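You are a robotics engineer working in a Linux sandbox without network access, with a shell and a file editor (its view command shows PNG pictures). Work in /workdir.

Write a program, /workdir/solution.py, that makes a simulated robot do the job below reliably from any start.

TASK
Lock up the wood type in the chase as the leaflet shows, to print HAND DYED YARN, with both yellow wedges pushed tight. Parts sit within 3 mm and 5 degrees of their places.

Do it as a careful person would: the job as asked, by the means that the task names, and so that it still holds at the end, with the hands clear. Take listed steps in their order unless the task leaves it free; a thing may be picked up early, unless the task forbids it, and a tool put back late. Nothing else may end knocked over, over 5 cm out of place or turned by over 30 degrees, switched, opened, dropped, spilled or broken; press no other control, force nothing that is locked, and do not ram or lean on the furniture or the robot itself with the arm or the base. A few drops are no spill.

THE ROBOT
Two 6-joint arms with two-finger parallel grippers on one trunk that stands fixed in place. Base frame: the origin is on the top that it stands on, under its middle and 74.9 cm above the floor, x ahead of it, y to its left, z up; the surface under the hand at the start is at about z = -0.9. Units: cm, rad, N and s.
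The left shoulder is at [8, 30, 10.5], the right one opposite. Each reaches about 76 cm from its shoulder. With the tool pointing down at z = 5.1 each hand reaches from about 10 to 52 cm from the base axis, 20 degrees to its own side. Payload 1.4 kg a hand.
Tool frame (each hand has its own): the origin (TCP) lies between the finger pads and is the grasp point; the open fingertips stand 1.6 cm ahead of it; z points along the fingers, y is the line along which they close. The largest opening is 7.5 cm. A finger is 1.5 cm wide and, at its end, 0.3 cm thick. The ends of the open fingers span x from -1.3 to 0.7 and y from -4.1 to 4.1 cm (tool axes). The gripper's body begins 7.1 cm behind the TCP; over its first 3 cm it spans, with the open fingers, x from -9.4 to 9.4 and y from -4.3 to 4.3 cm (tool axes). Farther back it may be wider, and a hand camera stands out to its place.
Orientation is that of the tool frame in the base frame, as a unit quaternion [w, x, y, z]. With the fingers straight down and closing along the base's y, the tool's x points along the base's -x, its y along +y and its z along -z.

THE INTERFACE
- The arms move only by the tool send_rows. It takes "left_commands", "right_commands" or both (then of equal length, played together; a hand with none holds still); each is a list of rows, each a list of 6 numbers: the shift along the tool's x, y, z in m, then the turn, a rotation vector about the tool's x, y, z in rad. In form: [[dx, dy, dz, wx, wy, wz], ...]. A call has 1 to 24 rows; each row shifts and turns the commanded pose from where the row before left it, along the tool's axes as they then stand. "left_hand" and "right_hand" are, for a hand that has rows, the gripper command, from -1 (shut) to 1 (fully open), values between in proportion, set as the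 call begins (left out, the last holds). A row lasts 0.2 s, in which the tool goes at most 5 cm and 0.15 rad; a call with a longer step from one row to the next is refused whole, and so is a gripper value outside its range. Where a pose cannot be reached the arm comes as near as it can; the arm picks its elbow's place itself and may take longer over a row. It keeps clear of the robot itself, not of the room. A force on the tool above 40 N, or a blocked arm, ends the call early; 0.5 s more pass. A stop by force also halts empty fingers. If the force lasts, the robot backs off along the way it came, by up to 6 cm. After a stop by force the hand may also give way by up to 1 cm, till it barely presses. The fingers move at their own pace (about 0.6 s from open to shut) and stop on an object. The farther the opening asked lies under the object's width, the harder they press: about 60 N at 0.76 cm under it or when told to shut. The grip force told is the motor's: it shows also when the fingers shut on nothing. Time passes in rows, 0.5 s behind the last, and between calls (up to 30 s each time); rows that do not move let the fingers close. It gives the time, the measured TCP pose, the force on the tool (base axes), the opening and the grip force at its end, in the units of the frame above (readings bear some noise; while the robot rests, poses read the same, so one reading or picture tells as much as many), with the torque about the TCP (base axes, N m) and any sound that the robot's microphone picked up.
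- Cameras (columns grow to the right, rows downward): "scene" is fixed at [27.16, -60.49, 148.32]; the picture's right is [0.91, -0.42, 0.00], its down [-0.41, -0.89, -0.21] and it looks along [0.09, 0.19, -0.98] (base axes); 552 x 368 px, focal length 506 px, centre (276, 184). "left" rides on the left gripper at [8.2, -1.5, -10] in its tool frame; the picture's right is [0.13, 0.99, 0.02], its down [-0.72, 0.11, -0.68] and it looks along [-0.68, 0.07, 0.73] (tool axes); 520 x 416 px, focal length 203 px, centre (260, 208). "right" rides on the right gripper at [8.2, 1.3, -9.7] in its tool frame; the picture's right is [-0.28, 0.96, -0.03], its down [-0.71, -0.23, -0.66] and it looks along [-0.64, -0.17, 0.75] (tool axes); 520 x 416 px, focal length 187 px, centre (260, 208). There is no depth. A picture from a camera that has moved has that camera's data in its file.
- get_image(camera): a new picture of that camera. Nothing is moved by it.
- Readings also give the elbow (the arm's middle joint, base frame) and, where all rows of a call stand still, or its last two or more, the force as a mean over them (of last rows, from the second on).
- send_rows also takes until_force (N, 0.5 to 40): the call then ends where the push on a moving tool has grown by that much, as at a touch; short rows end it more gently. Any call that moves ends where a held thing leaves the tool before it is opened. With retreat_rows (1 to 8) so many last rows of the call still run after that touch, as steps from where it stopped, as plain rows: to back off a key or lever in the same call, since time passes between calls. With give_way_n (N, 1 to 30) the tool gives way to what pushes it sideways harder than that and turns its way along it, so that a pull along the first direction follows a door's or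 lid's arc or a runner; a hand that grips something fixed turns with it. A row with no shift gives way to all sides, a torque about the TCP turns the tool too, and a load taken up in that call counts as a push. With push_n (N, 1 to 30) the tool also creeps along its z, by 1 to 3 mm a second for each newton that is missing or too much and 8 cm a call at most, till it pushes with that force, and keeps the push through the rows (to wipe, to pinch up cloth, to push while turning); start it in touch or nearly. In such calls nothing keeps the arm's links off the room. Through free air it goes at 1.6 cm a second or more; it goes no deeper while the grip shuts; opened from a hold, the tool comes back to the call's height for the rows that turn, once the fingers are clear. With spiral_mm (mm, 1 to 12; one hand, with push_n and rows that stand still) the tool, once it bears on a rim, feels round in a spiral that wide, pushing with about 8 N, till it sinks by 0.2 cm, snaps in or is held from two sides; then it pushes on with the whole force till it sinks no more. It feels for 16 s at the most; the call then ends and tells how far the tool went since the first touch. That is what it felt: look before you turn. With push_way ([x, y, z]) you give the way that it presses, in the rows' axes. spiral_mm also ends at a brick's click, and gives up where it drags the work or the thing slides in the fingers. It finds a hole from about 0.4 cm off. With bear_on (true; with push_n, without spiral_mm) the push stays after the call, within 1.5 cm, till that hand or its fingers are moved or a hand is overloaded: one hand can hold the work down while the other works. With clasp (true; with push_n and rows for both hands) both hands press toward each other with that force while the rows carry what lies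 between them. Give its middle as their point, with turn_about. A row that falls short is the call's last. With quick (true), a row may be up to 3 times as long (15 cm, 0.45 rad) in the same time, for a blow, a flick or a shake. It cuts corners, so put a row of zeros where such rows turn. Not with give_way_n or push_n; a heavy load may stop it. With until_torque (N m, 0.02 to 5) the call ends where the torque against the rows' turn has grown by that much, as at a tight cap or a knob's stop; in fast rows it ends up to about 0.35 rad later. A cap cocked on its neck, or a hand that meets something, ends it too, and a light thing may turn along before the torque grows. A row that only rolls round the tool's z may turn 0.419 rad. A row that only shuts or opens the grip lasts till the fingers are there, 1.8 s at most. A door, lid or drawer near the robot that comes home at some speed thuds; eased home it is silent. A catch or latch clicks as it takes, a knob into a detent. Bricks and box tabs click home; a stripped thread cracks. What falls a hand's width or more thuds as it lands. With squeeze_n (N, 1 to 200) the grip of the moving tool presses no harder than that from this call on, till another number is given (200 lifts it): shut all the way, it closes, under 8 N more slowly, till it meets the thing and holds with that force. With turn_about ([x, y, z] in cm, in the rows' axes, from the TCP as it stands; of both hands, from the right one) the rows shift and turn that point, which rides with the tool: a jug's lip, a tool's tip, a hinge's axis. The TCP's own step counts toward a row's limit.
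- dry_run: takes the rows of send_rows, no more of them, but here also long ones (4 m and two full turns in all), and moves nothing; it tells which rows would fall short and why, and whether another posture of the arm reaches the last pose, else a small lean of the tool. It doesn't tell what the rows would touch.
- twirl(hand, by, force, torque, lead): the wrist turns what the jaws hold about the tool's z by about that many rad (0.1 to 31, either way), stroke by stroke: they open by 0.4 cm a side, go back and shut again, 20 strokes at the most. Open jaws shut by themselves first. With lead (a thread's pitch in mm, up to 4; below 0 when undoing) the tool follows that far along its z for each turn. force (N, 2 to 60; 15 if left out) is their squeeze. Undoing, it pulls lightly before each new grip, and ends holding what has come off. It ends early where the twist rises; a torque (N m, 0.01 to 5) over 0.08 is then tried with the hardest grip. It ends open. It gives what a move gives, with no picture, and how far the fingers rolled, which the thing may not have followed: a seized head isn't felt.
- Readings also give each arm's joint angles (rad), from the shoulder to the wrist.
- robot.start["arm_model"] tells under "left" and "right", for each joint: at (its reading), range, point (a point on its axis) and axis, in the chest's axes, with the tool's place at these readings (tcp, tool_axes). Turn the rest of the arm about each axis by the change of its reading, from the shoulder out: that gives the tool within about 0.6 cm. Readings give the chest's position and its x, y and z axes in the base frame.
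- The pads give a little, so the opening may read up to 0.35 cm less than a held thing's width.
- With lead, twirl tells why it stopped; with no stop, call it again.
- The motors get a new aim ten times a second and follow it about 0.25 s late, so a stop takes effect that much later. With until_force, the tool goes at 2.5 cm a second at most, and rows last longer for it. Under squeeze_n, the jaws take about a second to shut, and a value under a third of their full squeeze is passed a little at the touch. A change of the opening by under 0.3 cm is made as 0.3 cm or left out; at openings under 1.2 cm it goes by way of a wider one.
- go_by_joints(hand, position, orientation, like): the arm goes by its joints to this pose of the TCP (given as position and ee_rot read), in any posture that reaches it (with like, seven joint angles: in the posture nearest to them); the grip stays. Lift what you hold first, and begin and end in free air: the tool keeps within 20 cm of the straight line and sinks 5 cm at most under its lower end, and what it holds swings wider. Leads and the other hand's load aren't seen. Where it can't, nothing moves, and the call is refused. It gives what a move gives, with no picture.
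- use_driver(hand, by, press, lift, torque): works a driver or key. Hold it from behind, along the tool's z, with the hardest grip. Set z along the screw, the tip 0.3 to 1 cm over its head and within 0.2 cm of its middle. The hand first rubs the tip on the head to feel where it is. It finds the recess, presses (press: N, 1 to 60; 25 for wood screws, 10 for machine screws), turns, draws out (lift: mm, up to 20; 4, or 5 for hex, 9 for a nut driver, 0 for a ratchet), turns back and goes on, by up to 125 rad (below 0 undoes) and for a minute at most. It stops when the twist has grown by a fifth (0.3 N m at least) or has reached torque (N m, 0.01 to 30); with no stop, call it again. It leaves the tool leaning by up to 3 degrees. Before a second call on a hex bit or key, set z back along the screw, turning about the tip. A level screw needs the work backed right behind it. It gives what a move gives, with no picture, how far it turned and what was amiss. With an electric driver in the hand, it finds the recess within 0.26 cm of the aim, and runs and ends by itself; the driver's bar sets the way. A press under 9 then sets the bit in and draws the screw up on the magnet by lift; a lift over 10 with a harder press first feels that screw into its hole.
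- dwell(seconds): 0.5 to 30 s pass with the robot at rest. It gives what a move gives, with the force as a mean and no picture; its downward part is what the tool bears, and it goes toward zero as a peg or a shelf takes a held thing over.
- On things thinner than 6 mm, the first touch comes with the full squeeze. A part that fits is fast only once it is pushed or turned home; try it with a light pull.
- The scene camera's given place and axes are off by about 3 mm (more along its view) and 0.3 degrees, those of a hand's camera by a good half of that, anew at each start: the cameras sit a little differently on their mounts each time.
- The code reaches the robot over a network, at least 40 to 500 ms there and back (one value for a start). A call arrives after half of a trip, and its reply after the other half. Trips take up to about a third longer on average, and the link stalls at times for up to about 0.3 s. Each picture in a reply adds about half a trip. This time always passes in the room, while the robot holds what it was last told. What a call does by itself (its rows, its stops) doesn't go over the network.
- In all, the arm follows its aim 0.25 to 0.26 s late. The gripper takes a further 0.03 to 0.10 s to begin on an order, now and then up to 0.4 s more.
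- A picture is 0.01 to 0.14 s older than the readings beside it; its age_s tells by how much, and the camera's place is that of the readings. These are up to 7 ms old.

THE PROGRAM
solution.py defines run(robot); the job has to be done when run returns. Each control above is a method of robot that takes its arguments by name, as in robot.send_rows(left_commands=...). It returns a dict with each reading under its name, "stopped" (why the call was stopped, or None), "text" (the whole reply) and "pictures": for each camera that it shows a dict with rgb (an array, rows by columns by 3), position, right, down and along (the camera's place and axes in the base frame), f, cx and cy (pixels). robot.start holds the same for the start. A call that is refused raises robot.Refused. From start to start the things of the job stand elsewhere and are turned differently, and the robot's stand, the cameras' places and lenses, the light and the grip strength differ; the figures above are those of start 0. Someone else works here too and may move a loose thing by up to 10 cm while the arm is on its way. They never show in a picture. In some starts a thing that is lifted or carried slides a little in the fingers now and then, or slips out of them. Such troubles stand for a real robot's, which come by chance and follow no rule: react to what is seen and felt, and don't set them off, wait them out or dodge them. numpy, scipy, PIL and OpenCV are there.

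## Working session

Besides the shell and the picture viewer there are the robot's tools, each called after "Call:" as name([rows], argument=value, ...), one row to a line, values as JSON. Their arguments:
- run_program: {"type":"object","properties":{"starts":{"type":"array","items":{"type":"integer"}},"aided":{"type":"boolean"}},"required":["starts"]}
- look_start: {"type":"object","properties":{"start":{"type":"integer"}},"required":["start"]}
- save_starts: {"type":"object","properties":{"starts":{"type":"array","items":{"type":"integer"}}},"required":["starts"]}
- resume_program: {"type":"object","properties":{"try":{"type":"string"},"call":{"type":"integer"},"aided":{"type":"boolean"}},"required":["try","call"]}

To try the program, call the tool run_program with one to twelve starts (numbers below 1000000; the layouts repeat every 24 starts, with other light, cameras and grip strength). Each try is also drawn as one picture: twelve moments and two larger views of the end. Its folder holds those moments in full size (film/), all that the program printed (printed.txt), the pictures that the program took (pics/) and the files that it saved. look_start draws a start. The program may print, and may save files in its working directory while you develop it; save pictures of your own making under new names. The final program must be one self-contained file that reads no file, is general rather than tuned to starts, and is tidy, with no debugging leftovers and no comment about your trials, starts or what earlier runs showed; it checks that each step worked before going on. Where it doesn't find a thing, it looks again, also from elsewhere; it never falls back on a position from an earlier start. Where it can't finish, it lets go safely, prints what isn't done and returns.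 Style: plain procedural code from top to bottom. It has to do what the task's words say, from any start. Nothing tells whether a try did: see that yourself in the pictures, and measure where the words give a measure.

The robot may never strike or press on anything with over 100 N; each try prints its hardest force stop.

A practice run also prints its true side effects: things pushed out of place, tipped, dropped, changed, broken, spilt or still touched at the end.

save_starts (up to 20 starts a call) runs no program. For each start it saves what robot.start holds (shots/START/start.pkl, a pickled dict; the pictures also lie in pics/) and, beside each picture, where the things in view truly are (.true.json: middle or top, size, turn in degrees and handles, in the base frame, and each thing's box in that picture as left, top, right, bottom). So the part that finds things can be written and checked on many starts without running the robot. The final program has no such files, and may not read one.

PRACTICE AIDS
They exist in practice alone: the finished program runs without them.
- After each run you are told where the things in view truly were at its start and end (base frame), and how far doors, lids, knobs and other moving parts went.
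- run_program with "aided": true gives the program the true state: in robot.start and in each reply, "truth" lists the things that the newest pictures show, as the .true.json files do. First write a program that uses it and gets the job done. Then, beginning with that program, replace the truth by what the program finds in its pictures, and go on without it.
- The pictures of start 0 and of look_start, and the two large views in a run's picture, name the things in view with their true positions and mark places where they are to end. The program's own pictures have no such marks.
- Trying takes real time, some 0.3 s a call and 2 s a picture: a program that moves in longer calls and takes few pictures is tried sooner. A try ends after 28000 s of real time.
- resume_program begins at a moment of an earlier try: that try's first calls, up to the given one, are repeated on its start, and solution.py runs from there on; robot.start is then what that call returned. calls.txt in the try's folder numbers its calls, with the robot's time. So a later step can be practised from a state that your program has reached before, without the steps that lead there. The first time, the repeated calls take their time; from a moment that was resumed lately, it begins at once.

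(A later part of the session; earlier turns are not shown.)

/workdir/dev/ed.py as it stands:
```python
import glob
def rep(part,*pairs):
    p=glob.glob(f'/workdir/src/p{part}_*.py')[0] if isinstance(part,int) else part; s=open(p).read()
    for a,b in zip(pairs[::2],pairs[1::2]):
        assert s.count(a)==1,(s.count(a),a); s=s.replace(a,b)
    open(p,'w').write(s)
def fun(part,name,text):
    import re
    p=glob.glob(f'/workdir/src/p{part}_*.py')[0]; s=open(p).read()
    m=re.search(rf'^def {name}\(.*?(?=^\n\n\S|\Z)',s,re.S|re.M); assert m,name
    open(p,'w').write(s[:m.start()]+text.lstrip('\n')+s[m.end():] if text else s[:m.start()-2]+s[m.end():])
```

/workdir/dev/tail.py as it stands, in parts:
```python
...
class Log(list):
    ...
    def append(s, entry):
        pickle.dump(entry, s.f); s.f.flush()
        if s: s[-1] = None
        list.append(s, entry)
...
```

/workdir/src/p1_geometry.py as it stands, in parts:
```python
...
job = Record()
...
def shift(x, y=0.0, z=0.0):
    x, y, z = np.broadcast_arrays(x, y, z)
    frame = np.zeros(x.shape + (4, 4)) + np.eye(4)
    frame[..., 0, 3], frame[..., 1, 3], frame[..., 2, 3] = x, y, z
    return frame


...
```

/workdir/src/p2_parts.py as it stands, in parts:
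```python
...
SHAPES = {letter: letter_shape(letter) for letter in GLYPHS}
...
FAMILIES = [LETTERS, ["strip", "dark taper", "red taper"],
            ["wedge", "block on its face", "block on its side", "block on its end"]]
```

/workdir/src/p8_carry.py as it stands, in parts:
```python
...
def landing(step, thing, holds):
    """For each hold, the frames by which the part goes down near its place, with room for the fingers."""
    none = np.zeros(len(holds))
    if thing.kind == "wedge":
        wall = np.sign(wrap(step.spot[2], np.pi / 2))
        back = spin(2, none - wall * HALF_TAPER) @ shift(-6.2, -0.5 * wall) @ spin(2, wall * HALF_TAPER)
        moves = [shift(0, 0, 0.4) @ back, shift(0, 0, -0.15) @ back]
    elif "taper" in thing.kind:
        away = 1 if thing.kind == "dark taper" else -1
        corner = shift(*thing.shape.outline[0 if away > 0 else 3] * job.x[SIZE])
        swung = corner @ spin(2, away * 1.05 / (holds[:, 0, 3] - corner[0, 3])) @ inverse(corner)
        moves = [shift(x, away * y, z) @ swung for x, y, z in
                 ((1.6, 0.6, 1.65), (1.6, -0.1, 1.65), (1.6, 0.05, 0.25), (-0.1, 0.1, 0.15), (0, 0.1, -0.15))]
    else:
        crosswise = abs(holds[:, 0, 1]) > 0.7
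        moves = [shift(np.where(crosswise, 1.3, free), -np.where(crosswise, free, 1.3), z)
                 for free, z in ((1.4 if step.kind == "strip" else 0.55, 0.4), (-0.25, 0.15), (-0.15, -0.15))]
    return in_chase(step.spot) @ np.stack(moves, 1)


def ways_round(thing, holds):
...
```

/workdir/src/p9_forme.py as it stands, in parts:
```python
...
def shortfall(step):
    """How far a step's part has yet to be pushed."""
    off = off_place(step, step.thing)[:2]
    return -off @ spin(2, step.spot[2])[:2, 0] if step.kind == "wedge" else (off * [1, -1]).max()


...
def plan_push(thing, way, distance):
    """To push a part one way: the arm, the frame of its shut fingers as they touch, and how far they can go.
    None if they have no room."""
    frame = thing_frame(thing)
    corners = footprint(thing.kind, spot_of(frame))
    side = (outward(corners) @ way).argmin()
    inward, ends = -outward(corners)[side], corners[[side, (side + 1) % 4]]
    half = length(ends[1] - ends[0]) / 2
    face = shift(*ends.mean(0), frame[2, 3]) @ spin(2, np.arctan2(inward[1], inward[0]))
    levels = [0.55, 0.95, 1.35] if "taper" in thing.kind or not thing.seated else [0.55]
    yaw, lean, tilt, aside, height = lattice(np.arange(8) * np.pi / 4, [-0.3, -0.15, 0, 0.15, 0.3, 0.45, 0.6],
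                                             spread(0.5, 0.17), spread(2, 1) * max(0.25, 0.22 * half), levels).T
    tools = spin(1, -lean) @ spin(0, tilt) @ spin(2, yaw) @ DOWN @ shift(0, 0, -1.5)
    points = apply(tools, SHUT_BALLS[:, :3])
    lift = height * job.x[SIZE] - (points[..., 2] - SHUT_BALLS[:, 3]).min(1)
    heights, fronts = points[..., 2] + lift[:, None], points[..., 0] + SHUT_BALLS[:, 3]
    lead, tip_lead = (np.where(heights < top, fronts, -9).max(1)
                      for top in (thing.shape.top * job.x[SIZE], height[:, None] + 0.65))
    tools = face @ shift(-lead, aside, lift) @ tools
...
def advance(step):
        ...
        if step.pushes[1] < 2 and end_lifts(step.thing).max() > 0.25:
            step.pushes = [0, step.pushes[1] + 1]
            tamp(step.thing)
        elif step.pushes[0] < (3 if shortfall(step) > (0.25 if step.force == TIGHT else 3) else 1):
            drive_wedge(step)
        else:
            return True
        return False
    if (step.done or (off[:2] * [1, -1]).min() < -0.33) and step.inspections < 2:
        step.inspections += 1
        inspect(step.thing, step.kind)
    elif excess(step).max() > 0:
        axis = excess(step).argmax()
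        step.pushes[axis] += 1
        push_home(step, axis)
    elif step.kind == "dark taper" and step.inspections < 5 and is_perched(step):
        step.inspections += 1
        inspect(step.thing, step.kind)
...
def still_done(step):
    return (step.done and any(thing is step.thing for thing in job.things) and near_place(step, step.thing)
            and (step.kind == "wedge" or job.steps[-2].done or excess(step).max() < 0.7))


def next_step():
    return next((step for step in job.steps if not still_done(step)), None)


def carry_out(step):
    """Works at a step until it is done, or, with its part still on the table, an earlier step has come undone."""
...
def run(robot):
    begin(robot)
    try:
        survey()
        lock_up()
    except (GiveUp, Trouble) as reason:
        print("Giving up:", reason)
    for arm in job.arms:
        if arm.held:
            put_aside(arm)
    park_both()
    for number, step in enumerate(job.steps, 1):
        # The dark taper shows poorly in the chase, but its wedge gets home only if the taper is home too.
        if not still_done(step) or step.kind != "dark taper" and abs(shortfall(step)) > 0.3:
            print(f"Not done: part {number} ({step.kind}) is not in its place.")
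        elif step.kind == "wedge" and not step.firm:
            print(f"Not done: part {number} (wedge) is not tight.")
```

```bash
cd /workdir && grep -h " end " runs/058_start429/notes.txt; grep -h "off strip" runs/058_start429/notes.txt; python - <<'E'
import glob,re,numpy as np
R={}
for f in sorted(glob.glob('/workdir/runs/05*/notes.txt')):
    for l in open(f):
        m=re.match(r'(\d+) end ([\w ]+) \[(.*?)\]',l)
        if m:
            o=np.array(m[3].split(),float); R.setdefault('L' if len(m[2])==1 else m[2],[]).append(max(o[0],-o[1]))
for k,v in R.items(): print(k,len(v),np.percentile(v,[0,5,50,90,95,99,100]).round(2))
E
cat dev/build.py
```

```text
737 end D [ 0.06 -0.05  0.19] 
737 end N [ 0.03 -0.04 -0.08] 
737 end A [ 0.04 -0.02  0.5 ] 
737 end H [ 0.02 -0.03  0.02] 
737 end strip [-0.03 -0.04 -0.11] 
737 end D [ 0.03 -0.03  0.09] 
737 end E [ 0.02 -0.04  0.11] 
737 end Y [ 0.02 -0.03  0.25] 
737 end D [ 0.01 -0.02 -0.07] 
737 end strip [0.58 0.71 0.3 ] 
737 end N [ 0.03 -0.   -0.71] 
737 end R [ 0.02 -0.01 -0.07] 
737 end A [0.03 0.   0.07] 
737 end Y [ 0.02 -0.04  0.16] 
737 end dark taper [ 0.06 -0.04  0.12] 
737 end red taper [-0.01 -0.06 -0.11] 
737 end wedge [-0.02  0.11 -0.14] [0.15 0.09]
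737 end wedge [ 0.17 -0.01 -0.07] [0.08 0.14]
233 off strip loose
254 off strip [ 0.02 -1.22  0.06] 
264 off strip [-0.06  0.01 -0.03] 
385 off strip loose
410 off strip [-0.02 -1.33 -0.02] 
419 off strip [ 0.01 -0.04 -0.05] 
L 504 [-0.07 -0.02  0.02  0.05  0.06  0.08  0.13]
strip 84 [-0.09 -0.07  0.03  0.11  0.13  0.26  0.58]
dark taper 42 [-0.07 -0.02  0.08  0.11  0.13  0.14  0.14]
red taper 42 [-0.11 -0.02  0.08  0.14  0.15  0.17  0.17]
wedge 84 [-0.03  0.    0.1   0.19  0.21  0.24  0.25]
"""build.py [dev|final] [extra dev file]"""
import sys,glob,re
src=''.join(open(f).read() for f in sorted(glob.glob('/workdir/src/p*.py')))
if sys.argv[1]=='final':
    src=''.join(l for l in src.splitlines(True) if not l.lstrip().startswith('note(') and not l.rstrip().endswith('# dev'))
elif sys.argv[1]=='resume':
    import pickle,base64
    S=pickle.load(open(f'/workdir/runs/{sys.argv[2]}/snaps.pkl','rb')); n=max(k for k in S if k<=int(sys.argv[3])); print('call',n)
    src+=open('/workdir/dev/tail.py').read()+f"BLOB = {base64.b64encode(S[n])!r}\ndef main(robot):\n    restore(robot, BLOB)\n    lock_up()\n"+''.join(open(f).read() for f in sys.argv[4:])
else:
    src+=open('/workdir/dev/tail.py').read()+''.join(open(f).read() for f in sys.argv[2:])
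compile(src,'solution.py','exec'); open('/workdir/solution.py','w').write(src); print(len(src.splitlines()),'lines')
```

```bash
cd /workdir && mkdir -p dev/src_058 && cp src/*.py dev/src_058/ && python - <<'E'
exec(open('dev/ed.py').read())
rep('src/p8_carry.py','''        crosswise = abs(holds[:, 0, 1]) > 0.7
        moves = [shift(np.where(crosswise, 1.3, free), -np.where(crosswise, free, 1.3), z)
                 for free, z in ((1.4 if step.kind == "strip" else 0.55, 0.4), (-0.25, 0.15), (-0.15, -0.15))]
''','''        crosswise = abs(holds[:, 0, 1]) > 0.7
        # A tilted hand's camera is low, and shows less well where the part sits between the fingers.
        margin = 1.4 if step.kind == "strip" else 0.55 + np.maximum(-holds[:, 2, 0], 0)
        moves = [shift(np.where(crosswise, 1.3, free), -np.where(crosswise, free, 1.3), z)
                 for free, z in ((margin, 0.4), (-0.25, 0.15), (-0.15, -0.15))]
''')
rep('src/p9_forme.py','''    levels = [0.55, 0.95, 1.35] if "taper" in thing.kind or not thing.seated else [0.55]
''','''    levels = [0.55] + [0.95, 1.35] * ("taper" in thing.kind or not thing.seated) + [2.1, 2.6] * ("fallen" in thing.kind)
''','''    if (step.done or (off[:2] * [1, -1]).min() < -0.33) and step.inspections < 2:
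''','''    if (step.done or not -0.33 < (off[:2] * [1, -1]).min() < 0.6) and step.inspections < 2:
''','''        # The dark taper shows poorly in the chase, but its wedge gets home only if the taper is home too.
        if not still_done(step) or step.kind != "dark taper" and abs(shortfall(step)) > 0.3:
''','''        # Strips and tapers show poorly in the full chase, but the wedges get home only if they are home too.
        if not still_done(step) or step.kind not in FAMILIES[1] and abs(shortfall(step)) > 0.3:
''')
E
python - <<'E'
import glob,re,numpy as np
R=[]
for f in sorted(glob.glob('/workdir/runs/0[3-5]*/notes.txt')):
    for l in open(f):
        m=re.match(r'(\d+) off ([\w ]+) \[(.*?)\]',l)
        if m and m[2]!='wedge':
            o=np.array(m[3].split(),float)
            if min(o[0],-o[1])>.6: print(f.split('/')[3],l.strip())
E
cat dev/tail.py | head -80; python dev/build.py resume 058_start409 433
```

```text
036_start42 704 off Y [ 0.9  -0.66 -8.95]
051_start305 137 off A [ 0.8  -1.14 -1.02]
052_start313 514 off A [  1.81  -1.45 -15.77]
055_start412 268 off strip [ 0.8  -1.24 -1.54]
058_start409 380 off D [ 0.7  -1.15 -1.24]


# ======== development only
import pickle, time, traceback
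np.set_printoptions(precision=2, suppress=True, linewidth=200, legacy="1.25")
import faulthandler, resource
class Log(list):
    f = open("log.pkl", "wb")
    def append(s, entry):
        pickle.dump(entry, s.f); s.f.flush()
        if s: s[-1] = None
        list.append(s, entry)
LOG, NOTES, LIMIT = Log(), open("notes.txt", "w"), 2000
faulthandler.enable(NOTES)
def note(*a):
    print(f"{len(LOG)} " + " ".join(f"{v:.2f}" if isinstance(v, float) else str(v) for v in a), file=NOTES, flush=True)
class Logged:
    def __init__(s, robot): s.robot, s.start, s.Refused = robot, robot.start, robot.Refused
    def __getattr__(s, name):
        def call(**kw):
            if len(LOG) > LIMIT: raise KeyboardInterrupt("cut off")
            try: r = getattr(s.robot, name)(**kw)
            except s.Refused as e:
                LOG.append(dict(name=name, kw=kw, refused=str(e))); note("REFUSED", name, e); raise
            if name == "get_image": TRUTH[:] = TRUTH[-4:] + [r.get("truth", [])]
            c = dict(r); c["pictures"] = {k: {**p, "rgb": cv2.imencode(".png", p["rgb"])[1]} for k, p in r.get("pictures", {}).items()}
            LOG.append(dict(name=name, kw=kw, r=c, x=job.x.copy(), things=[(t.kind, t.slot, thing_frame(t), bool(t.holder)) for t in job.things]))
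            if r.get("stopped") or "out of reach" in r["text"]: note("STOP", r["stopped"], r["text"][-420:].replace("\n", " "))
            return r
        return call
SNAPS = {}
def snap():
    import zlib
    keep = [(a.lens, a.window) for a in job.arms]
    for a in job.arms: a.lens = Record(f=a.lens.f, centre=a.lens.centre)
    SNAPS.setdefault(len(LOG), zlib.compress(pickle.dumps({k: v for k, v in vars(job).items() if k not in ("robot", "postures")}), 1))
    for a, k in zip(job.arms, keep): a.lens, a.window = k
def keep_case(kind, views, middle, stray, but=None):
    snap(); pickle.dump(dict(call=len(LOG), kind=kind, middle=middle, stray=stray, but=but and but.slot[0], truth=[l for l in TRUTH[-4:]],
        views=[dict(arm=v.arm.name, f=v.f, rgb=v.rgb, centre=v.centre, frame=v.frame, gap=v.gap, q=v.q) for v in views]), CASES); CASES.flush()
CASES, TRUTH = open("cases.pkl", "wb"), []
plain_advance = advance
def advance(step):
    snap()
    return plain_advance(step)
def restore(robot, blob):
    import zlib, base64
    job.robot, job.chance = robot, np.random.default_rng(0)
    state = pickle.loads(zlib.decompress(base64.b64decode(blob)))
    job.arms = state["arms"]; job.postures = random_postures(); vars(job).update(state)
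plain_run = globals().get("run")
def run(robot):
    t0, c0 = time.time(), time.process_time()
    pickle.dump(dict(robot.start), Log.f)
    try: (globals().get("main") or plain_run)(Logged(robot))
    except BaseException as e: print("CRASH", repr(e)[:200]); note(traceback.format_exc())
    finally:
        print("calls", len(LOG), "real %.0f cpu %.0f mem %d" % (time.time() - t0, time.process_time() - c0, resource.getrusage(0).ru_maxrss // 1024))
        pickle.dump(SNAPS, open("snaps.pkl", "wb"))
call 432
2810 lines
```

```bash
cd /workdir && cat dev/m_one.py; python dev/build.py resume 058_start409 433 dev/m_one.py
```

```text
plain_loose = loose_parts
def lock_up():
    step = next(s for s in job.steps if not still_done(s))
    others = [t for t in plain_loose(step) if t.kind == step.kind]
    globals()["loose_parts"] = lambda step: [t for t in plain_loose(step) if not any(t is o for o in others)]
    for t in job.things:
        if t.kind not in SHAPES: SHAPES[t.kind] = t.shape
    carry_out(step)
LIMIT = 170
call 432
2820 lines
```

Call:
resume_program(try="058_start409", call=432, aided=true)

```text
start 409: the program ran to its end; ended at 1301 s after 100 calls; force stops 0; side effects: none; picture: runs/059_start409/film.png
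truly, at the start (base frame, cm): iron chase middle [29.9, -21.9, 0.0], turned -42.0 degrees; letter d block middle [16.9, 13.2, 0.3], turned 135.0 degrees; letter n block middle [30.5, -0.5, 0.3], turned -29.0 degrees; letter a block middle [22.6, -5.7, 0.3], turned 137.0 degrees; letter h block middle [39.8, -8.4, 0.3], turned -145.0 degrees; furniture strip middle [30.3, -55.6, 0.0], turned -12.0 degrees; letter d block middle [66.5, -45.9, 0.3], turned -27.0 degrees; letter e block middle [25.3, -44.0, 0.3], turned 109.0 degrees; letter y block middle [21.1, -37.7, 0.3], turned -141.0 degrees; letter d block middle [50.0, -22.8, 0.3], turned 29.0 degrees; furniture strip middle [45.3, -38.9, 0.0], turned 49.0 degrees; letter n block middle [-9.5, -21.3, 0.3], turned -89.0 degrees; letter r block middle [47.0, -15.8, 0.3], turned -143.0 degrees; letter a block middle [-8.1, -5.3, 0.3], turned -32.0 degrees; letter y block middle [66.0, -30.9, 0.3], turned 150.0 degrees; dark taper stick middle [36.1, -39.0, 0.0], turned 49.0 degrees
truly, at the end (base frame, cm): iron chase middle [29.9, -21.9, 0.0], turned -42.0 degrees; letter d block middle [29.6, -11.1, 0.9], turned -42.0 degrees; letter n block middle [32.2, -13.5, 0.9], turned -42.0 degrees; letter a block middle [35.0, -16.0, 0.9], turned -42.0 degrees; letter h block middle [37.8, -18.5, 0.9], turned 138.0 degrees; furniture strip middle [30.3, -55.6, 0.0], turned -12.0 degrees; letter d block middle [33.8, -22.8, 0.9], turned -42.0 degrees; letter e block middle [28.2, -17.8, 0.9], turned -42.0 degrees; letter y block middle [30.9, -20.2, 0.9], turned -42.0 degrees; letter d block middle [25.6, -15.5, 0.9], turned -42.0 degrees; furniture strip middle [31.7, -16.9, 0.6], turned -42.0 degrees; letter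 n block middle [-9.5, -21.3, 0.3], turned -89.0 degrees; letter r block middle [47.0, -15.8, 0.3], turned -143.0 degrees; letter a block middle [-8.1, -5.3, 0.3], turned -32.0 degrees; letter y block middle [66.0, -30.9, 0.3], turned 150.0 degrees; dark taper stick middle [36.1, -39.0, 0.0], turned 49.0 degrees
calls 100 real 260 cpu 37 mem 340
```

```bash
cd /workdir && grep -v "descend\|slid" runs/059_start409/notes.txt; python dev/build.py resume 058_start409 344 dev/m_one.py; cat > dev/m_step.py <<'E'

def lock_up():
    for t in job.things:
        if t.kind not in SHAPES: SHAPES[t.kind] = t.shape
    carry_out(next_step())
LIMIT = 170
E
python dev/build.py resume 058_start409 344 dev/m_step.py
```

```text
0 off D loose
0 push plan right 22.55 1.80
0 push plan right 22.55 1.80
5 shove D fallen on face 0 [ 0.1 -1.8] 1.80
14 score D 0.54
19 ink [-0.37  0.01  0.16 -0.25]
19 located D fallen on face 0 [ 35.66 -23.36  -0.69   0.56   0.     0.  ] True 0.54
19 off D loose
19 push plan right 14.02 1.80
19 push plan right 14.02 1.80
26 shove D fallen on face 0 [-1.2  -1.34] 1.80
35 score D 0.61
40 ink [-0.56 -0.05  0.1  -0.36]
40 located D fallen on face 0 [ 34.56 -24.3   -0.72   0.56   0.     0.  ] True 0.61
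40 off D loose
40 fetch D [ 34.56 -24.3   -0.72] right 4.09 at [1.  0.  2.8] z [-0.43  0.   -0.9 ] y [0. 1. 0.]
47 grip D fallen on face 0 4.51 4.44
48 turn 2.03 [ 51.58 -24.82   0.08] 0.32
70 score D 0.69
70 ink [1.82 0.   0.   0.13]
70 located D [ 50.11 -25.42   0.43   0.     0.     0.  ] False 0.69
70 off D loose
70 fetch D [ 50.11 -25.42   0.43] right 1.37 at [-0.11  0.    2.19] z [ 0.12  0.   -0.99] y [0. 1. 0.]
76 grip D 4.51 4.48
77 deliver [0.94]
91 off D [ 0.11 -1.07  0.18] 
91 push plan right 0.54 1.07
98 pushed 1 1.07
100 off D [ 0.06 -0.01  0.36] 
call 344
2820 lines
call 344
2816 lines
```

```bash
cd /workdir && python dev/build.py final && python dev/lint.py | head -5 && cp solution.py dev/solution_060.py.txt && grep -n "note(\|# dev\|open(\|truth" solution.py | head; head -30 solution.py
```

```text
2711 lines
unused top {'run'}
unused attrs set()
long lines 0 120
['    best.lead, best.outline = best.score - max(rivals, default=0), footprint(best.kind, best.spot)', 'def footprint(kind, spot, margin=0):', '    taken = [footprint(thing.kind, job.x[thing.slot[:3]]) for thing in known] + FEET + job.phantoms', '              if not any(overlap(footprint(kinds[0], spot_of(near)), other) for other in taken)]', '            find.score -= 0.1 * any(overlap(footprint(find.kind, find.spot, 0.5), other, 0.01) for other in taken)', '        rivals = [thing for thing in job.things if overlap(find.outline, footprint(thing.kind, job.x[thing.slot[:3]]))]', '    outline, side, share = footprint(thing.kind, spot_of(frame)), around.astype(int), around % 1', '    corners = footprint(thing.kind, spot_of(frame))', '            job.phantoms.append(footprint(thing.kind, job.x[thing.slot[:3]]))', '        print("Giving up:", reason)', '            print(f"Not done: part {number}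 ({step.kind}) is not in its place.")', '            print(f"Not done: part {number} (wedge) is not tight.")']
"""Locks up wood type in a chase, to print HAND DYED YARN.

The hand cameras find the parts. One Kalman filter keeps the parts' places together with the errors of the
arms, so that every picture also calibrates the arm that took it. Each part is set down a little off its place,
pushed home with the fingertips and checked by sight, in the leaflet's order.

Units are cm, rad and N. A frame is a 4 x 4 matrix, a spot is (x, y, yaw).
"""
from itertools import islice
from types import SimpleNamespace as Record

import cv2
import numpy as np
from scipy.spatial import KDTree
from scipy.spatial.distance import cdist
from scipy.spatial.transform import Rotation

job = Record()


class Trouble(Exception):
    """A move has not worked; it may be tried again."""


class GiveUp(Exception):
    """The job cannot be finished."""


# ---------------------------------------------------------------- geometry
```

Call:
run_program(starts=[100,101,102,104,105,106,107,108,109,110], aided=false)

```text
start 100: the program ran to its end; ended at 2161 s after 822 calls; force stops 0; side effects: none; picture: runs/060_start100/film.png
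truly, at the start (base frame, cm): iron chase middle [37.7, -16.8, 0.3], turned -56.0 degrees; letter d block middle [39.6, -40.7, 0.6], turned 141.0 degrees; letter n block middle [13.9, -21.4, 0.6], turned -109.0 degrees; letter a block middle [9.4, -14.4, 0.6], turned -11.0 degrees; letter h block middle [50.3, -46.5, 0.6], turned -64.0 degrees; furniture strip middle [36.5, -35.6, 0.3], turned -137.0 degrees; letter d block middle [74.6, -26.3, 0.6], turned -84.0 degrees; letter e block middle [33.5, 4.9, 0.6], turned 146.0 degrees; letter y block middle [19.3, -7.5, 0.6], turned 15.0 degrees; letter d block middle [12.1, -0.9, 0.6], turned 28.0 degrees; furniture strip middle [58.1, -57.7, 0.3], turned 136.0 degrees; letter n block middle [21.9, 16.0, 0.6], turned -3.0 degrees; letter r block middle [57.6, -41.8, 0.6], turned 2.0 degrees; letter a block middle [37.6, 13.4, 0.6], turned 139.0 degrees; letter y block middle [-5.5, -8.2, 0.6], turned -131.0 degrees; dark taper stick middle [58.1, -32.8, 0.3], turned -39.0 degrees
truly, at the end (base frame, cm): iron chase middle [37.7, -16.8, 0.3], turned -56.0 degrees; letter d block middle [35.6, -10.6, 1.1], turned -56.0 degrees; letter n block middle [30.9, -13.2, 1.1], turned -56.0 degrees; letter a block middle [43.5, -12.8, 1.1], turned -56.0 degrees; letter h block middle [45.4, -15.6, 1.1], turned -56.0 degrees; furniture strip middle [40.3, -12.9, 0.8], turned 124.0 degrees; letter d block middle [41.2, -18.9, 1.1], turned -56.0 degrees; letter e block middle [37.4, -13.2, 1.1], turned -56.0 degrees; letter y block middle [39.2, -16.0, 1.1], turned -56.0 degrees; letter d block middle [39.8, -7.3, 1.1], turned -56.0 degrees; furniture strip middle [35.9, -15.9, 0.8], turned 124.0 degrees; letter n block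 middle [41.6, -10.0, 1.1], turned 124.0 degrees; letter r block middle [32.5, -15.7, 1.1], turned -56.0 degrees; letter a block middle [34.3, -18.5, 1.1], turned -54.0 degrees; letter y block middle [-11.8, -1.0, 0.6], turned -131.0 degrees; dark taper stick middle [58.1, -32.8, 0.3], turned -39.0 degrees
Giving up: no Y is to be seen
Not done: part 6 (D) is not in its place.
Not done: part 7 (E) is not in its place.
Not done: part 8 (Y) is not in its place.
Not done: part 9 (D) is not in its place.
Not done: part 14 (Y) is not in its place.
Not done: part 15 (dark taper) is not in its place.
Not done: part 16 (red taper) is not in its place.
Not done: part 17 (wedge) is not in its place.
Not done: part 18 (wedge) is not in its place.

start 101: the program ran to its end; ended at 1758 s after 784 calls; force stops 0; side effects: none; picture: runs/060_start101/film.png
truly, at the start (base frame, cm): iron chase middle [41.0, -18.7, 0.1], turned -47.0 degrees; letter d block middle [46.5, -2.7, 0.4], turned -48.0 degrees; letter n block middle [37.1, 10.6, 0.4], turned -148.0 degrees; letter a block middle [63.0, -35.8, 0.4], turned -165.0 degrees; letter h block middle [65.1, -54.7, 0.4], turned 98.0 degrees; furniture strip middle [51.0, -42.0, 0.1], turned -121.0 degrees; letter d block middle [9.0, -9.0, 0.4], turned -161.0 degrees; letter e block middle [-2.6, -10.8, 0.4], turned 145.0 degrees; letter y block middle [37.5, 2.3, 0.4], turned 128.0 degrees; letter d block middle [64.6, -28.7, 0.4], turned 109.0 degrees; furniture strip middle [43.4, -40.2, 0.1], turned -104.0 degrees; letter n block middle [25.5, -37.4, 0.4], turned -165.0 degrees; letter r block middle [15.5, -20.9, 0.4], turned 33.0 degrees; letter a block middle [22.2, -12.3, 0.4], turned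 24.0 degrees; letter y block middle [31.7, -5.7, 0.4], turned -26.0 degrees; dark taper stick middle [28.2, -27.8, 0.1], turned -41.0 degrees
truly, at the end (base frame, cm): iron chase middle [41.0, -18.7, 0.1], turned -47.0 degrees; letter d block middle [37.7, -12.5, 0.9], turned -47.0 degrees; letter n block middle [33.7, -16.1, 0.9], turned -47.0 degrees; letter a block middle [37.9, -20.7, 0.9], turned -47.0 degrees; letter h block middle [48.3, -16.2, 0.9], turned 133.0 degrees; furniture strip middle [39.1, -18.0, 0.6], turned -47.0 degrees; letter d block middle [41.6, -8.9, 0.9], turned -47.0 degrees; letter e block middle [39.8, -14.8, 0.9], turned -47.0 degrees; letter y block middle [40.3, -23.3, 0.9], turned -47.0 degrees; letter d block middle [44.4, -19.8, 0.9], turned -47.0 degrees; furniture strip middle [43.0, -14.4, 0.6], turned -47.0 degrees; letter n block middle [43.8, -11.3, 0.9], turned 133.0 degrees; letter r block middle [35.8, -18.3, 0.9], turned -47.0 degrees; letter a block middle [46.1, -13.8, 0.9], turned -47.0 degrees; letter y block middle [42.0, -17.3, 0.9], turned -47.0 degrees; dark taper stick middle [46.6, -22.1, 0.6], turned 43.0 degrees

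start 102: the program ran to its end; ended at 2192 s after 950 calls; force stops 0; side effects: none; picture: runs/060_start102/film.png
truly, at the start (base frame, cm): iron chase middle [38.5, -16.5, 0.8], turned -29.0 degrees; letter d block middle [19.7, -18.3, 1.0], turned 152.0 degrees; letter n block middle [27.2, -5.0, 1.0], turned 110.0 degrees; letter a block middle [41.3, -0.2, 1.0], turned -75.0 degrees; letter h block middle [56.4, -11.0, 1.0], turned 46.0 degrees; furniture strip middle [51.0, -37.5, 0.8], turned -131.0 degrees; letter d block middle [75.8, -21.9, 1.0], turned -116.0 degrees; letter e block middle [2.8, -15.9, 1.0], turned 6.0 degrees; letter y block middle [32.4, -31.0, 1.0], turned 52.0 degrees; letter d block middle [21.1, -8.4, 1.0], turned -145.0 degrees; furniture strip middle [50.0, -26.4, 0.8], turned 37.0 degrees; letter n block middle [18.3, -27.9, 1.0], turned -64.0 degrees; letter r block middle [62.7, -31.5, 1.0], turned -98.0 degrees; letter a block middle [23.1, 9.7, 1.0], turned 156.0 degrees; letter y block middle [15.6, 16.1, 1.0], turned -124.0 degrees; dark taper stick middle [68.4, -45.5, 0.8], turned 102.0 degrees
truly, at the end (base frame, cm): iron chase middle [38.5, -16.5, 0.8], turned -29.0 degrees; letter d block middle [33.6, -11.9, 1.5], turned -29.0 degrees; letter n block middle [38.9, -8.9, 1.5], turned 151.0 degrees; letter a block middle [36.3, -19.3, 1.5], turned -29.0 degrees; letter h block middle [44.6, -12.0, 1.5], turned -29.0 degrees; furniture strip middle [39.1, -11.9, 1.3], turned 151.0 degrees; letter d block middle [42.0, -16.5, 1.5], turned -29.0 degrees; letter e block middle [36.2, -13.3, 1.5], turned -29.0 degrees; letter y block middle [39.0, -14.9, 1.5], turned -29.0 degrees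; letter d block middle [36.1, -7.3, 1.5], turned -29.0 degrees; furniture strip middle [36.5, -16.5, 1.3], turned -29.0 degrees; letter n block middle [31.0, -16.4, 1.5], turned 151.0 degrees; letter r block middle [33.6, -17.8, 1.5], turned -29.0 degrees; letter a block middle [41.7, -10.4, 1.5], turned -29.0 degrees; letter y block middle [39.3, -21.0, 1.5], turned -29.0 degrees; dark taper stick middle [44.7, -18.0, 1.3], turned 61.0 degrees

start 104: the program ran to its end; ended at 1645 s after 691 calls; force stops 0; side effects: none; picture: runs/060_start104/film.png
truly, at the start (base frame, cm): iron chase middle [36.3, -28.6, 0.6], turned -79.0 degrees; letter d block middle [50.1, -22.8, 0.9], turned 17.0 degrees; letter n block middle [35.3, -14.5, 0.9], turned -117.0 degrees; letter a block middle [27.5, 0.4, 0.9], turned 79.0 degrees; letter h block middle [22.8, -66.3, 0.9], turned -52.0 degrees; furniture strip middle [25.1, -47.1, 0.7], turned 5.0 degrees; letter d block middle [20.7, -13.7, 0.9], turned 11.0 degrees; letter e block middle [49.2, -54.9, 0.9], turned 72.0 degrees; letter y block middle [46.3, 2.0, 0.9], turned 151.0 degrees; letter d block middle [21.7, -40.5, 0.9], turned 161.0 degrees; furniture strip middle [57.0, -62.6, 0.7], turned 13.0 degrees; letter n block middle [17.3, -24.2, 0.9], turned 68.0 degrees; letter r block middle [12.0, -2.8, 0.9], turned 36.0 degrees; letter a block middle [43.6, -44.8, 0.9], turned 136.0 degrees; letter y block middle [52.2, -43.1, 0.9], turned -97.0 degrees; dark taper stick middle [33.3, -57.1, 0.7], turned 20.0 degrees
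truly, at the end (base frame, cm): iron chase middle [36.3, -28.6, 0.6], turned -79.0 degrees; letter d block middle [41.8, -20.9, 1.4], turned -79.0 degrees; letter n block middle [42.4, -24.0, 1.4], turned 101.0 degrees; letter a block middle [43.1, -27.2, 1.4], turned -79.0 degrees; letter h block middle [43.7, -30.4, 1.4], turned -79.0 degrees; furniture strip middle [40.2, -26.1, 1.2], turned -79.0 degrees; letter d block middle [36.8, -21.9, 1.4], turned -79.0 degrees; letter e block middle [37.3, -24.9, 1.4], turned -79.0 degrees; letter y block middle [33.5, -32.2, 1.4], turned -79.0 degrees; letter d block middle [38.6, -31.4, 1.4], turned -79.0 degrees; furniture strip middle [35.1, -27.1, 1.2], turned -79.0 degrees; letter n block middle [31.6, -22.8, 1.4], turned 101.0 degrees; letter r block middle [32.2, -25.7, 1.4], turned -79.0 degrees; letter a block middle [32.8, -28.7, 1.4], turned -79.0 degrees; letter y block middle [37.9, -28.0, 1.4], turned -79.0 degrees; dark taper stick middle [39.2, -34.4, 1.2], turned 11.0 degrees

start 105: the program ran to its end; ended at 1732 s after 741 calls; force stops 0; side effects: none; picture: runs/060_start105/film.png
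truly, at the start (base frame, cm): iron chase middle [32.5, -17.3, 0.0], turned -81.0 degrees; letter d block middle [51.3, 12.2, 0.4], turned 114.0 degrees; letter n block middle [35.4, 18.6, 0.4], turned 97.0 degrees; letter a block middle [11.5, -0.1, 0.4], turned 141.0 degrees; letter h block middle [20.1, -1.4, 0.4], turned 5.0 degrees; furniture strip middle [24.3, -36.5, 0.1], turned 8.0 degrees; letter d block middle [41.4, -51.5, 0.4], turned 143.0 degrees; letter e block middle [48.9, -14.4, 0.4], turned -56.0 degrees; letter y block middle [10.9, 14.0, 0.4], turned -176.0 degrees; letter d block middle [26.8, 7.7, 0.4], turned 49.0 degrees; furniture strip middle [23.0, -42.2, 0.1], turned -163.0 degrees; letter n block middle [16.4, -18.1, 0.4], turned -50.0 degrees; letter r block middle [47.0, -5.9, 0.4], turned 117.0 degrees; letter a block middle [50.8, -27.9, 0.4], turned 149.0 degrees; letter y block middle [42.2, 5.6, 0.4], turned 4.0 degrees; dark taper stick middle [21.4, -55.3, 0.1], turned 161.0 degrees
truly, at the end (base frame, cm): iron chase middle [32.5, -17.3, 0.0], turned -81.0 degrees; letter d block middle [35.0, -20.5, 0.9], turned -81.0 degrees; letter n block middle [27.5, -10.6, 0.9], turned -81.0 degrees; letter a block middle [28.5, -17.3, 0.9], turned -81.0 degrees; letter h block middle [40.7, -19.7, 0.9], turned -81.0 degrees; furniture strip middle [37.0, -14.7, 0.7], turned -81.0 degrees; letter d block middle [39.1, -8.9, 0.9], turned -81.0 degrees; letter e block middle [33.8, -13.1, 0.9], turned -81.0 degrees; letter y block middle [29.1, -21.2, 0.9], turned -81.0 degrees; letter d block middle [33.3, -9.8, 0.9], turned -81.0 degrees; furniture strip middle [31.2, -15.6, 0.7], turned 99.0 degrees; letter n block middle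 [39.6, -12.4, 0.9], turned 99.0 degrees; letter r block middle [28.0, -13.8, 0.9], turned -81.0 degrees; letter a block middle [40.2, -16.0, 0.9], turned -81.0 degrees; letter y block middle [34.4, -16.7, 0.9], turned -81.0 degrees; dark taper stick middle [35.5, -23.9, 0.7], turned 9.0 degrees

start 106: the program ran to its end; ended at 1949 s after 757 calls; force stops 0; side effects: none; picture: runs/060_start106/film.png
truly, at the start (base frame, cm): iron chase middle [41.8, -20.6, 0.5], turned -45.0 degrees; letter d block middle [3.3, -10.7, 0.8], turned 45.0 degrees; letter a block middle [33.7, 5.5, 0.8], turned -34.0 degrees; letter h block middle [17.2, 3.4, 0.8], turned 13.0 degrees; furniture strip middle [24.9, -31.8, 0.6], turned -179.0 degrees; letter d block middle [21.8, 13.8, 0.8], turned -18.0 degrees; letter e block middle [34.8, 17.5, 0.8], turned 56.0 degrees; letter y block middle [19.2, -13.5, 0.8], turned 89.0 degrees; letter d block middle [39.4, -0.5, 0.8], turned -113.0 degrees; furniture strip middle [52.9, -37.2, 0.6], turned 46.0 degrees; letter n block middle [73.2, -32.5, 0.8], turned 160.0 degrees; letter r block middle [48.5, -35.4, 0.8], turned -153.0 degrees; letter a block middle [26.0, -7.6, 0.8], turned 80.0 degrees; letter y block middle [60.6, -23.8, 0.8], turned -50.0 degrees; dark taper stick middle [56.7, -40.1, 0.6], turned 48.0 degrees; red taper stick middle [62.4, -57.1, 0.6], turned -20.0 degrees
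truly, at the end (base frame, cm): iron chase middle [41.8, -20.6, 0.5], turned -45.0 degrees; letter d block middle [45.7, -21.8, 1.4], turned -45.0 degrees; letter n block middle [44.6, -12.3, 1.4], turned 135.0 degrees; letter a block middle [38.5, -23.0, 1.4], turned -45.0 degrees; letter h block middle [49.9, -17.6, 1.4], turned -45.0 degrees; furniture strip middle [43.8, -15.8, 1.1], turned 135.0 degrees; letter d block middle [37.9, -14.0, 1.4], turned -45.0 degrees; letter e block middle [40.3, -16.5, 1.4], turned -45.0 degrees; letter y block middle [42.9, -19.0, 1.4], turned -45.0 degrees; letter d block middle [42.0, -9.8, 1.4], turned -45.0 degrees; furniture strip middle [39.7, -20.0, 1.1], turned -45.0 degrees; letter n block middle [33.6, -18.2, 1.4], turned 135.0 degrees; letter r block middle [36.0, -20.5, 1.4], turned -45.0 degrees; letter a block middle [47.2, -14.9, 1.4], turned -45.0 degrees; letter y block middle [41.4, -25.8, 1.4], turned -45.0 degrees; dark taper stick middle [48.2, -24.2, 1.1], turned 45.0 degrees

start 107: the program ran to its end; ended at 1778 s after 737 calls; force stops 0; side effects: none; picture: runs/060_start107/film.png
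truly, at the start (base frame, cm): iron chase middle [37.0, -17.1, 0.3], turned -81.0 degrees; letter d block middle [44.8, 6.5, 0.6], turned -39.0 degrees; letter n block middle [7.0, 10.6, 0.6], turned 98.0 degrees; letter a block middle [13.6, -18.3, 0.6], turned 144.0 degrees; letter h block middle [53.2, 17.0, 0.6], turned 75.0 degrees; furniture strip middle [34.4, -33.9, 0.3], turned 5.0 degrees; letter d block middle [19.5, 10.3, 0.6], turned -21.0 degrees; letter e block middle [19.3, 2.4, 0.6], turned -62.0 degrees; letter y block middle [17.7, 19.3, 0.6], turned 151.0 degrees; letter d block middle [28.9, 1.8, 0.6], turned -96.0 degrees; furniture strip middle [32.4, -38.3, 0.3], turned 16.0 degrees; letter n block middle [37.9, -1.3, 0.6], turned -177.0 degrees; letter r block middle [29.4, -44.3, 0.6], turned -41.0 degrees; letter a block middle [21.5, -42.4, 0.6], turned -92.0 degrees; letter y block middle [58.8, -47.3, 0.6], turned -153.0 degrees; dark taper stick middle [54.3, -58.8, 0.3], turned 168.0 degrees
truly, at the end (base frame, cm): iron chase middle [37.0, -17.1, 0.3], turned -81.0 degrees; letter d block middle [39.3, -20.1, 1.2], turned -81.0 degrees; letter n block middle [32.2, -10.7, 1.2], turned 99.0 degrees; letter a block middle [33.2, -17.1, 1.2], turned -81.0 degrees; letter h block middle [44.8, -19.2, 1.2], turned 99.0 degrees; furniture strip middle [35.8, -15.4, 0.9], turned -81.0 degrees; letter d block middle [43.2, -9.0, 1.2], turned -81.0 degrees; letter e block middle [38.2, -13.1, 1.2], turned -81.0 degrees; letter y block middle [38.7, -16.5, 1.2], turned -81.0 degrees; letter d block middle [37.7, -9.9, 1.2], turned -81.0 degrees; furniture strip middle [41.2, -14.5, 0.9], turned -81.0 degrees; letter n block middle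 [43.7, -12.3, 1.2], turned 99.0 degrees; letter r block middle [32.7, -13.8, 1.2], turned -81.0 degrees; letter a block middle [44.3, -15.7, 1.2], turned -81.0 degrees; letter y block middle [33.8, -20.8, 1.2], turned -81.0 degrees; dark taper stick middle [39.9, -23.3, 0.9], turned 9.0 degrees

start 108: the program ran to its end; ended at 1767 s after 597 calls; force stops 0; side effects: none; picture: runs/060_start108/film.png
truly, at the start (base frame, cm): iron chase middle [44.6, 26.6, 0.8], turned -140.0 degrees; letter d block middle [67.0, 53.6, 1.1], turned 159.0 degrees; letter n block middle [60.0, 64.4, 1.1], turned -147.0 degrees; letter a block middle [32.7, 15.9, 1.1], turned -56.0 degrees; letter h block middle [48.7, 3.8, 1.1], turned -20.0 degrees; furniture strip middle [68.6, 34.2, 0.8], turned 49.0 degrees; letter d block middle [25.2, 25.6, 1.1], turned 81.0 degrees; letter e block middle [13.1, 11.0, 1.1], turned 132.0 degrees; letter y block middle [18.8, -7.8, 1.1], turned 161.0 degrees; letter d block middle [51.8, 47.8, 1.1], turned 156.0 degrees; furniture strip middle [64.8, 20.3, 0.8], turned -138.0 degrees; letter n block middle [36.5, -0.4, 1.1], turned 60.0 degrees; letter r block middle [18.3, 23.5, 1.1], turned -60.0 degrees; letter a block middle [31.4, 36.5, 1.1], turned -20.0 degrees; letter y block middle [25.4, 4.2, 1.1], turned 75.0 degrees; dark taper stick middle [62.8, 41.5, 0.8], turned -128.0 degrees
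truly, at the end (base frame, cm): iron chase middle [44.6, 26.6, 0.8], turned -140.0 degrees; letter d block middle [43.2, 23.0, 1.6], turned -140.0 degrees; letter n block middle [60.0, 64.4, 1.1], turned -147.0 degrees; letter a block middle [49.6, 21.0, 1.6], turned -140.0 degrees; letter h block middle [46.9, 18.7, 1.6], turned 40.0 degrees; furniture strip middle [68.6, 34.2, 0.8], turned 49.0 degrees; letter d block middle [54.8, 25.5, 1.6], turned -140.0 degrees; letter e block middle [48.7, 27.7, 1.6], turned -140.0 degrees; letter y block middle [46.1, 25.4, 1.6], turned -140.0 degrees; letter d block middle [51.2, 29.8, 1.6], turned -140.0 degrees; furniture strip middle [49.1, 24.3, 1.3], turned -140.0 degrees; letter n block middle [52.2, 23.3, 1.6], turned 40.0 degrees; letter r block middle [18.3, 23.5, 1.1], turned -60.0 degrees; letter a block middle [31.4, 36.5, 1.1], turned -20.0 degrees; letter y block middle [25.4, 4.2, 1.1], turned 75.0 degrees; dark taper stick middle [62.8, 41.5, 0.8], turned -128.0 degrees
Giving up: no strip is to be seen
Not done: part 10 (strip) is not in its place.
Not done: part 11 (N) is not in its place.
Not done: part 12 (R) is not in its place.
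Not done: part 13 (A) is not in its place.
Not done: part 14 (Y) is not in its place.
Not done: part 15 (dark taper) is not in its place.
Not done: part 16 (red taper) is not in its place.
Not done: part 17 (wedge) is not in its place.
Not done: part 18 (wedge) is not in its place.

start 109: the program ran to its end; ended at 1984 s after 834 calls; force stops 0; side effects: none; picture: runs/060_start109/film.png
truly, at the start (base frame, cm): iron chase middle [46.3, -36.8, 0.4], turned 99.0 degrees; letter d block middle [24.4, -23.6, 0.7], turned 13.0 degrees; letter n block middle [17.0, -33.4, 0.7], turned -33.0 degrees; letter a block middle [46.0, -61.0, 0.7], turned -4.0 degrees; letter h block middle [37.7, 3.6, 0.7], turned -129.0 degrees; furniture strip middle [37.9, -52.2, 0.4], turned 9.0 degrees; letter d block middle [56.0, -0.4, 0.7], turned -47.0 degrees; letter e block middle [18.8, -13.1, 0.7], turned -107.0 degrees; letter y block middle [49.2, -15.5, 0.7], turned 159.0 degrees; letter d block middle [6.6, -16.4, 0.7], turned -143.0 degrees; furniture strip middle [44.6, -54.9, 0.4], turned 30.0 degrees; letter n block middle [40.6, -20.3, 0.7], turned -39.0 degrees; letter r block middle [61.7, -62.2, 0.7], turned -148.0 degrees; letter a block middle [42.5, -71.4, 0.7], turned -76.0 degrees; letter y block middle [24.4, -9.0, 0.7], turned -40.0 degrees; dark taper stick middle [17.5, -52.6, 0.4], turned -131.0 degrees
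truly, at the end (base frame, cm): iron chase middle [46.3, -36.8, 0.4], turned 99.0 degrees; letter d block middle [39.8, -45.3, 1.3], turned 99.0 degrees; letter n block middle [51.4, -43.5, 1.3], turned 99.0 degrees; letter a block middle [38.6, -38.2, 1.3], turned 99.0 degrees; letter h block middle [38.0, -34.5, 1.3], turned -81.0 degrees; furniture strip middle [41.8, -39.5, 1.0], turned 99.0 degrees; letter d block middle [45.6, -44.4, 1.3], turned 99.0 degrees; letter e block middle [45.0, -41.0, 1.3], turned 99.0 degrees; letter y block middle [49.6, -32.9, 1.3], turned 99.0 degrees; letter d block middle [43.8, -33.6, 1.3], turned 99.0 degrees; furniture strip middle [47.6, -38.5, 1.0], turned -81.0 degrees; letter n block middle [39.2, -41.8, 1.3], turned -81.0 degrees; letter r block middle [50.8, -40.2, 1.3], turned 99.0 degrees; letter a block middle [50.3, -36.8, 1.3], turned 99.0 degrees; letter y block middle [44.4, -37.4, 1.3], turned 99.0 degrees; dark taper stick middle [43.2, -30.2, 1.0], turned -171.0 degrees

start 110: the program ran to its end; ended at 2629 s after 1086 calls; force stops 0; side effects: tf spare o was pushed out of place; picture: runs/060_start110/film.png
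truly, at the start (base frame, cm): iron chase middle [44.5, 9.4, 0.7], turned 13.0 degrees; letter d block middle [49.7, 26.6, 1.0], turned -161.0 degrees; letter n block middle [29.6, 2.4, 1.0], turned -13.0 degrees; letter a block middle [75.3, 25.2, 1.0], turned 53.0 degrees; letter h block middle [27.3, 9.4, 1.0], turned 140.0 degrees; furniture strip middle [58.1, 7.7, 0.8], turned 99.0 degrees; letter d block middle [38.6, -12.6, 1.0], turned -166.0 degrees; letter e block middle [38.6, 24.1, 1.0], turned 88.0 degrees; letter y block middle [18.7, 16.4, 1.0], turned 115.0 degrees; letter d block middle [20.4, -12.7, 1.0], turned -54.0 degrees; furniture strip middle [74.0, 14.3, 0.8], turned -5.0 degrees; letter n block middle [51.7, -6.6, 1.0], turned 22.0 degrees; letter r block middle [6.4, 9.7, 1.0], turned -15.0 degrees; letter a block middle [13.7, 1.3, 1.0], turned -73.0 degrees; letter y block middle [45.3, -12.6, 1.0], turned -104.0 degrees; dark taper stick middle [61.4, 24.7, 0.8], turned -129.0 degrees
truly, at the end (base frame, cm): iron chase middle [44.5, 9.4, 0.7], turned 13.0 degrees; letter d block middle [47.2, 11.8, 1.6], turned 13.0 degrees; letter n block middle [39.4, 15.6, 1.6], turned 13.0 degrees; letter a block middle [44.7, 5.7, 1.6], turned 13.0 degrees; letter h block middle [46.1, 17.1, 1.6], turned -167.0 degrees; furniture strip middle [41.7, 13.4, 1.3], turned -167.0 degrees; letter d block middle [37.4, 9.6, 1.6], turned 13.0 degrees; letter e block middle [40.5, 10.3, 1.6], turned 13.0 degrees; letter y block middle [43.8, 11.1, 1.6], turned 13.0 degrees; letter d block middle [36.2, 14.9, 1.6], turned 13.0 degrees; furniture strip middle [42.9, 8.1, 1.3], turned 13.0 degrees; letter n block middle [38.5, 4.3, 1.6], turned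 13.0 degrees; letter r block middle [41.5, 5.0, 1.6], turned 13.0 degrees; letter a block middle [42.7, 16.4, 1.6], turned 13.0 degrees; letter y block middle [48.3, 6.5, 1.6], turned 13.0 degrees; dark taper stick middle [50.4, 12.6, 1.3], turned 103.0 degrees
```

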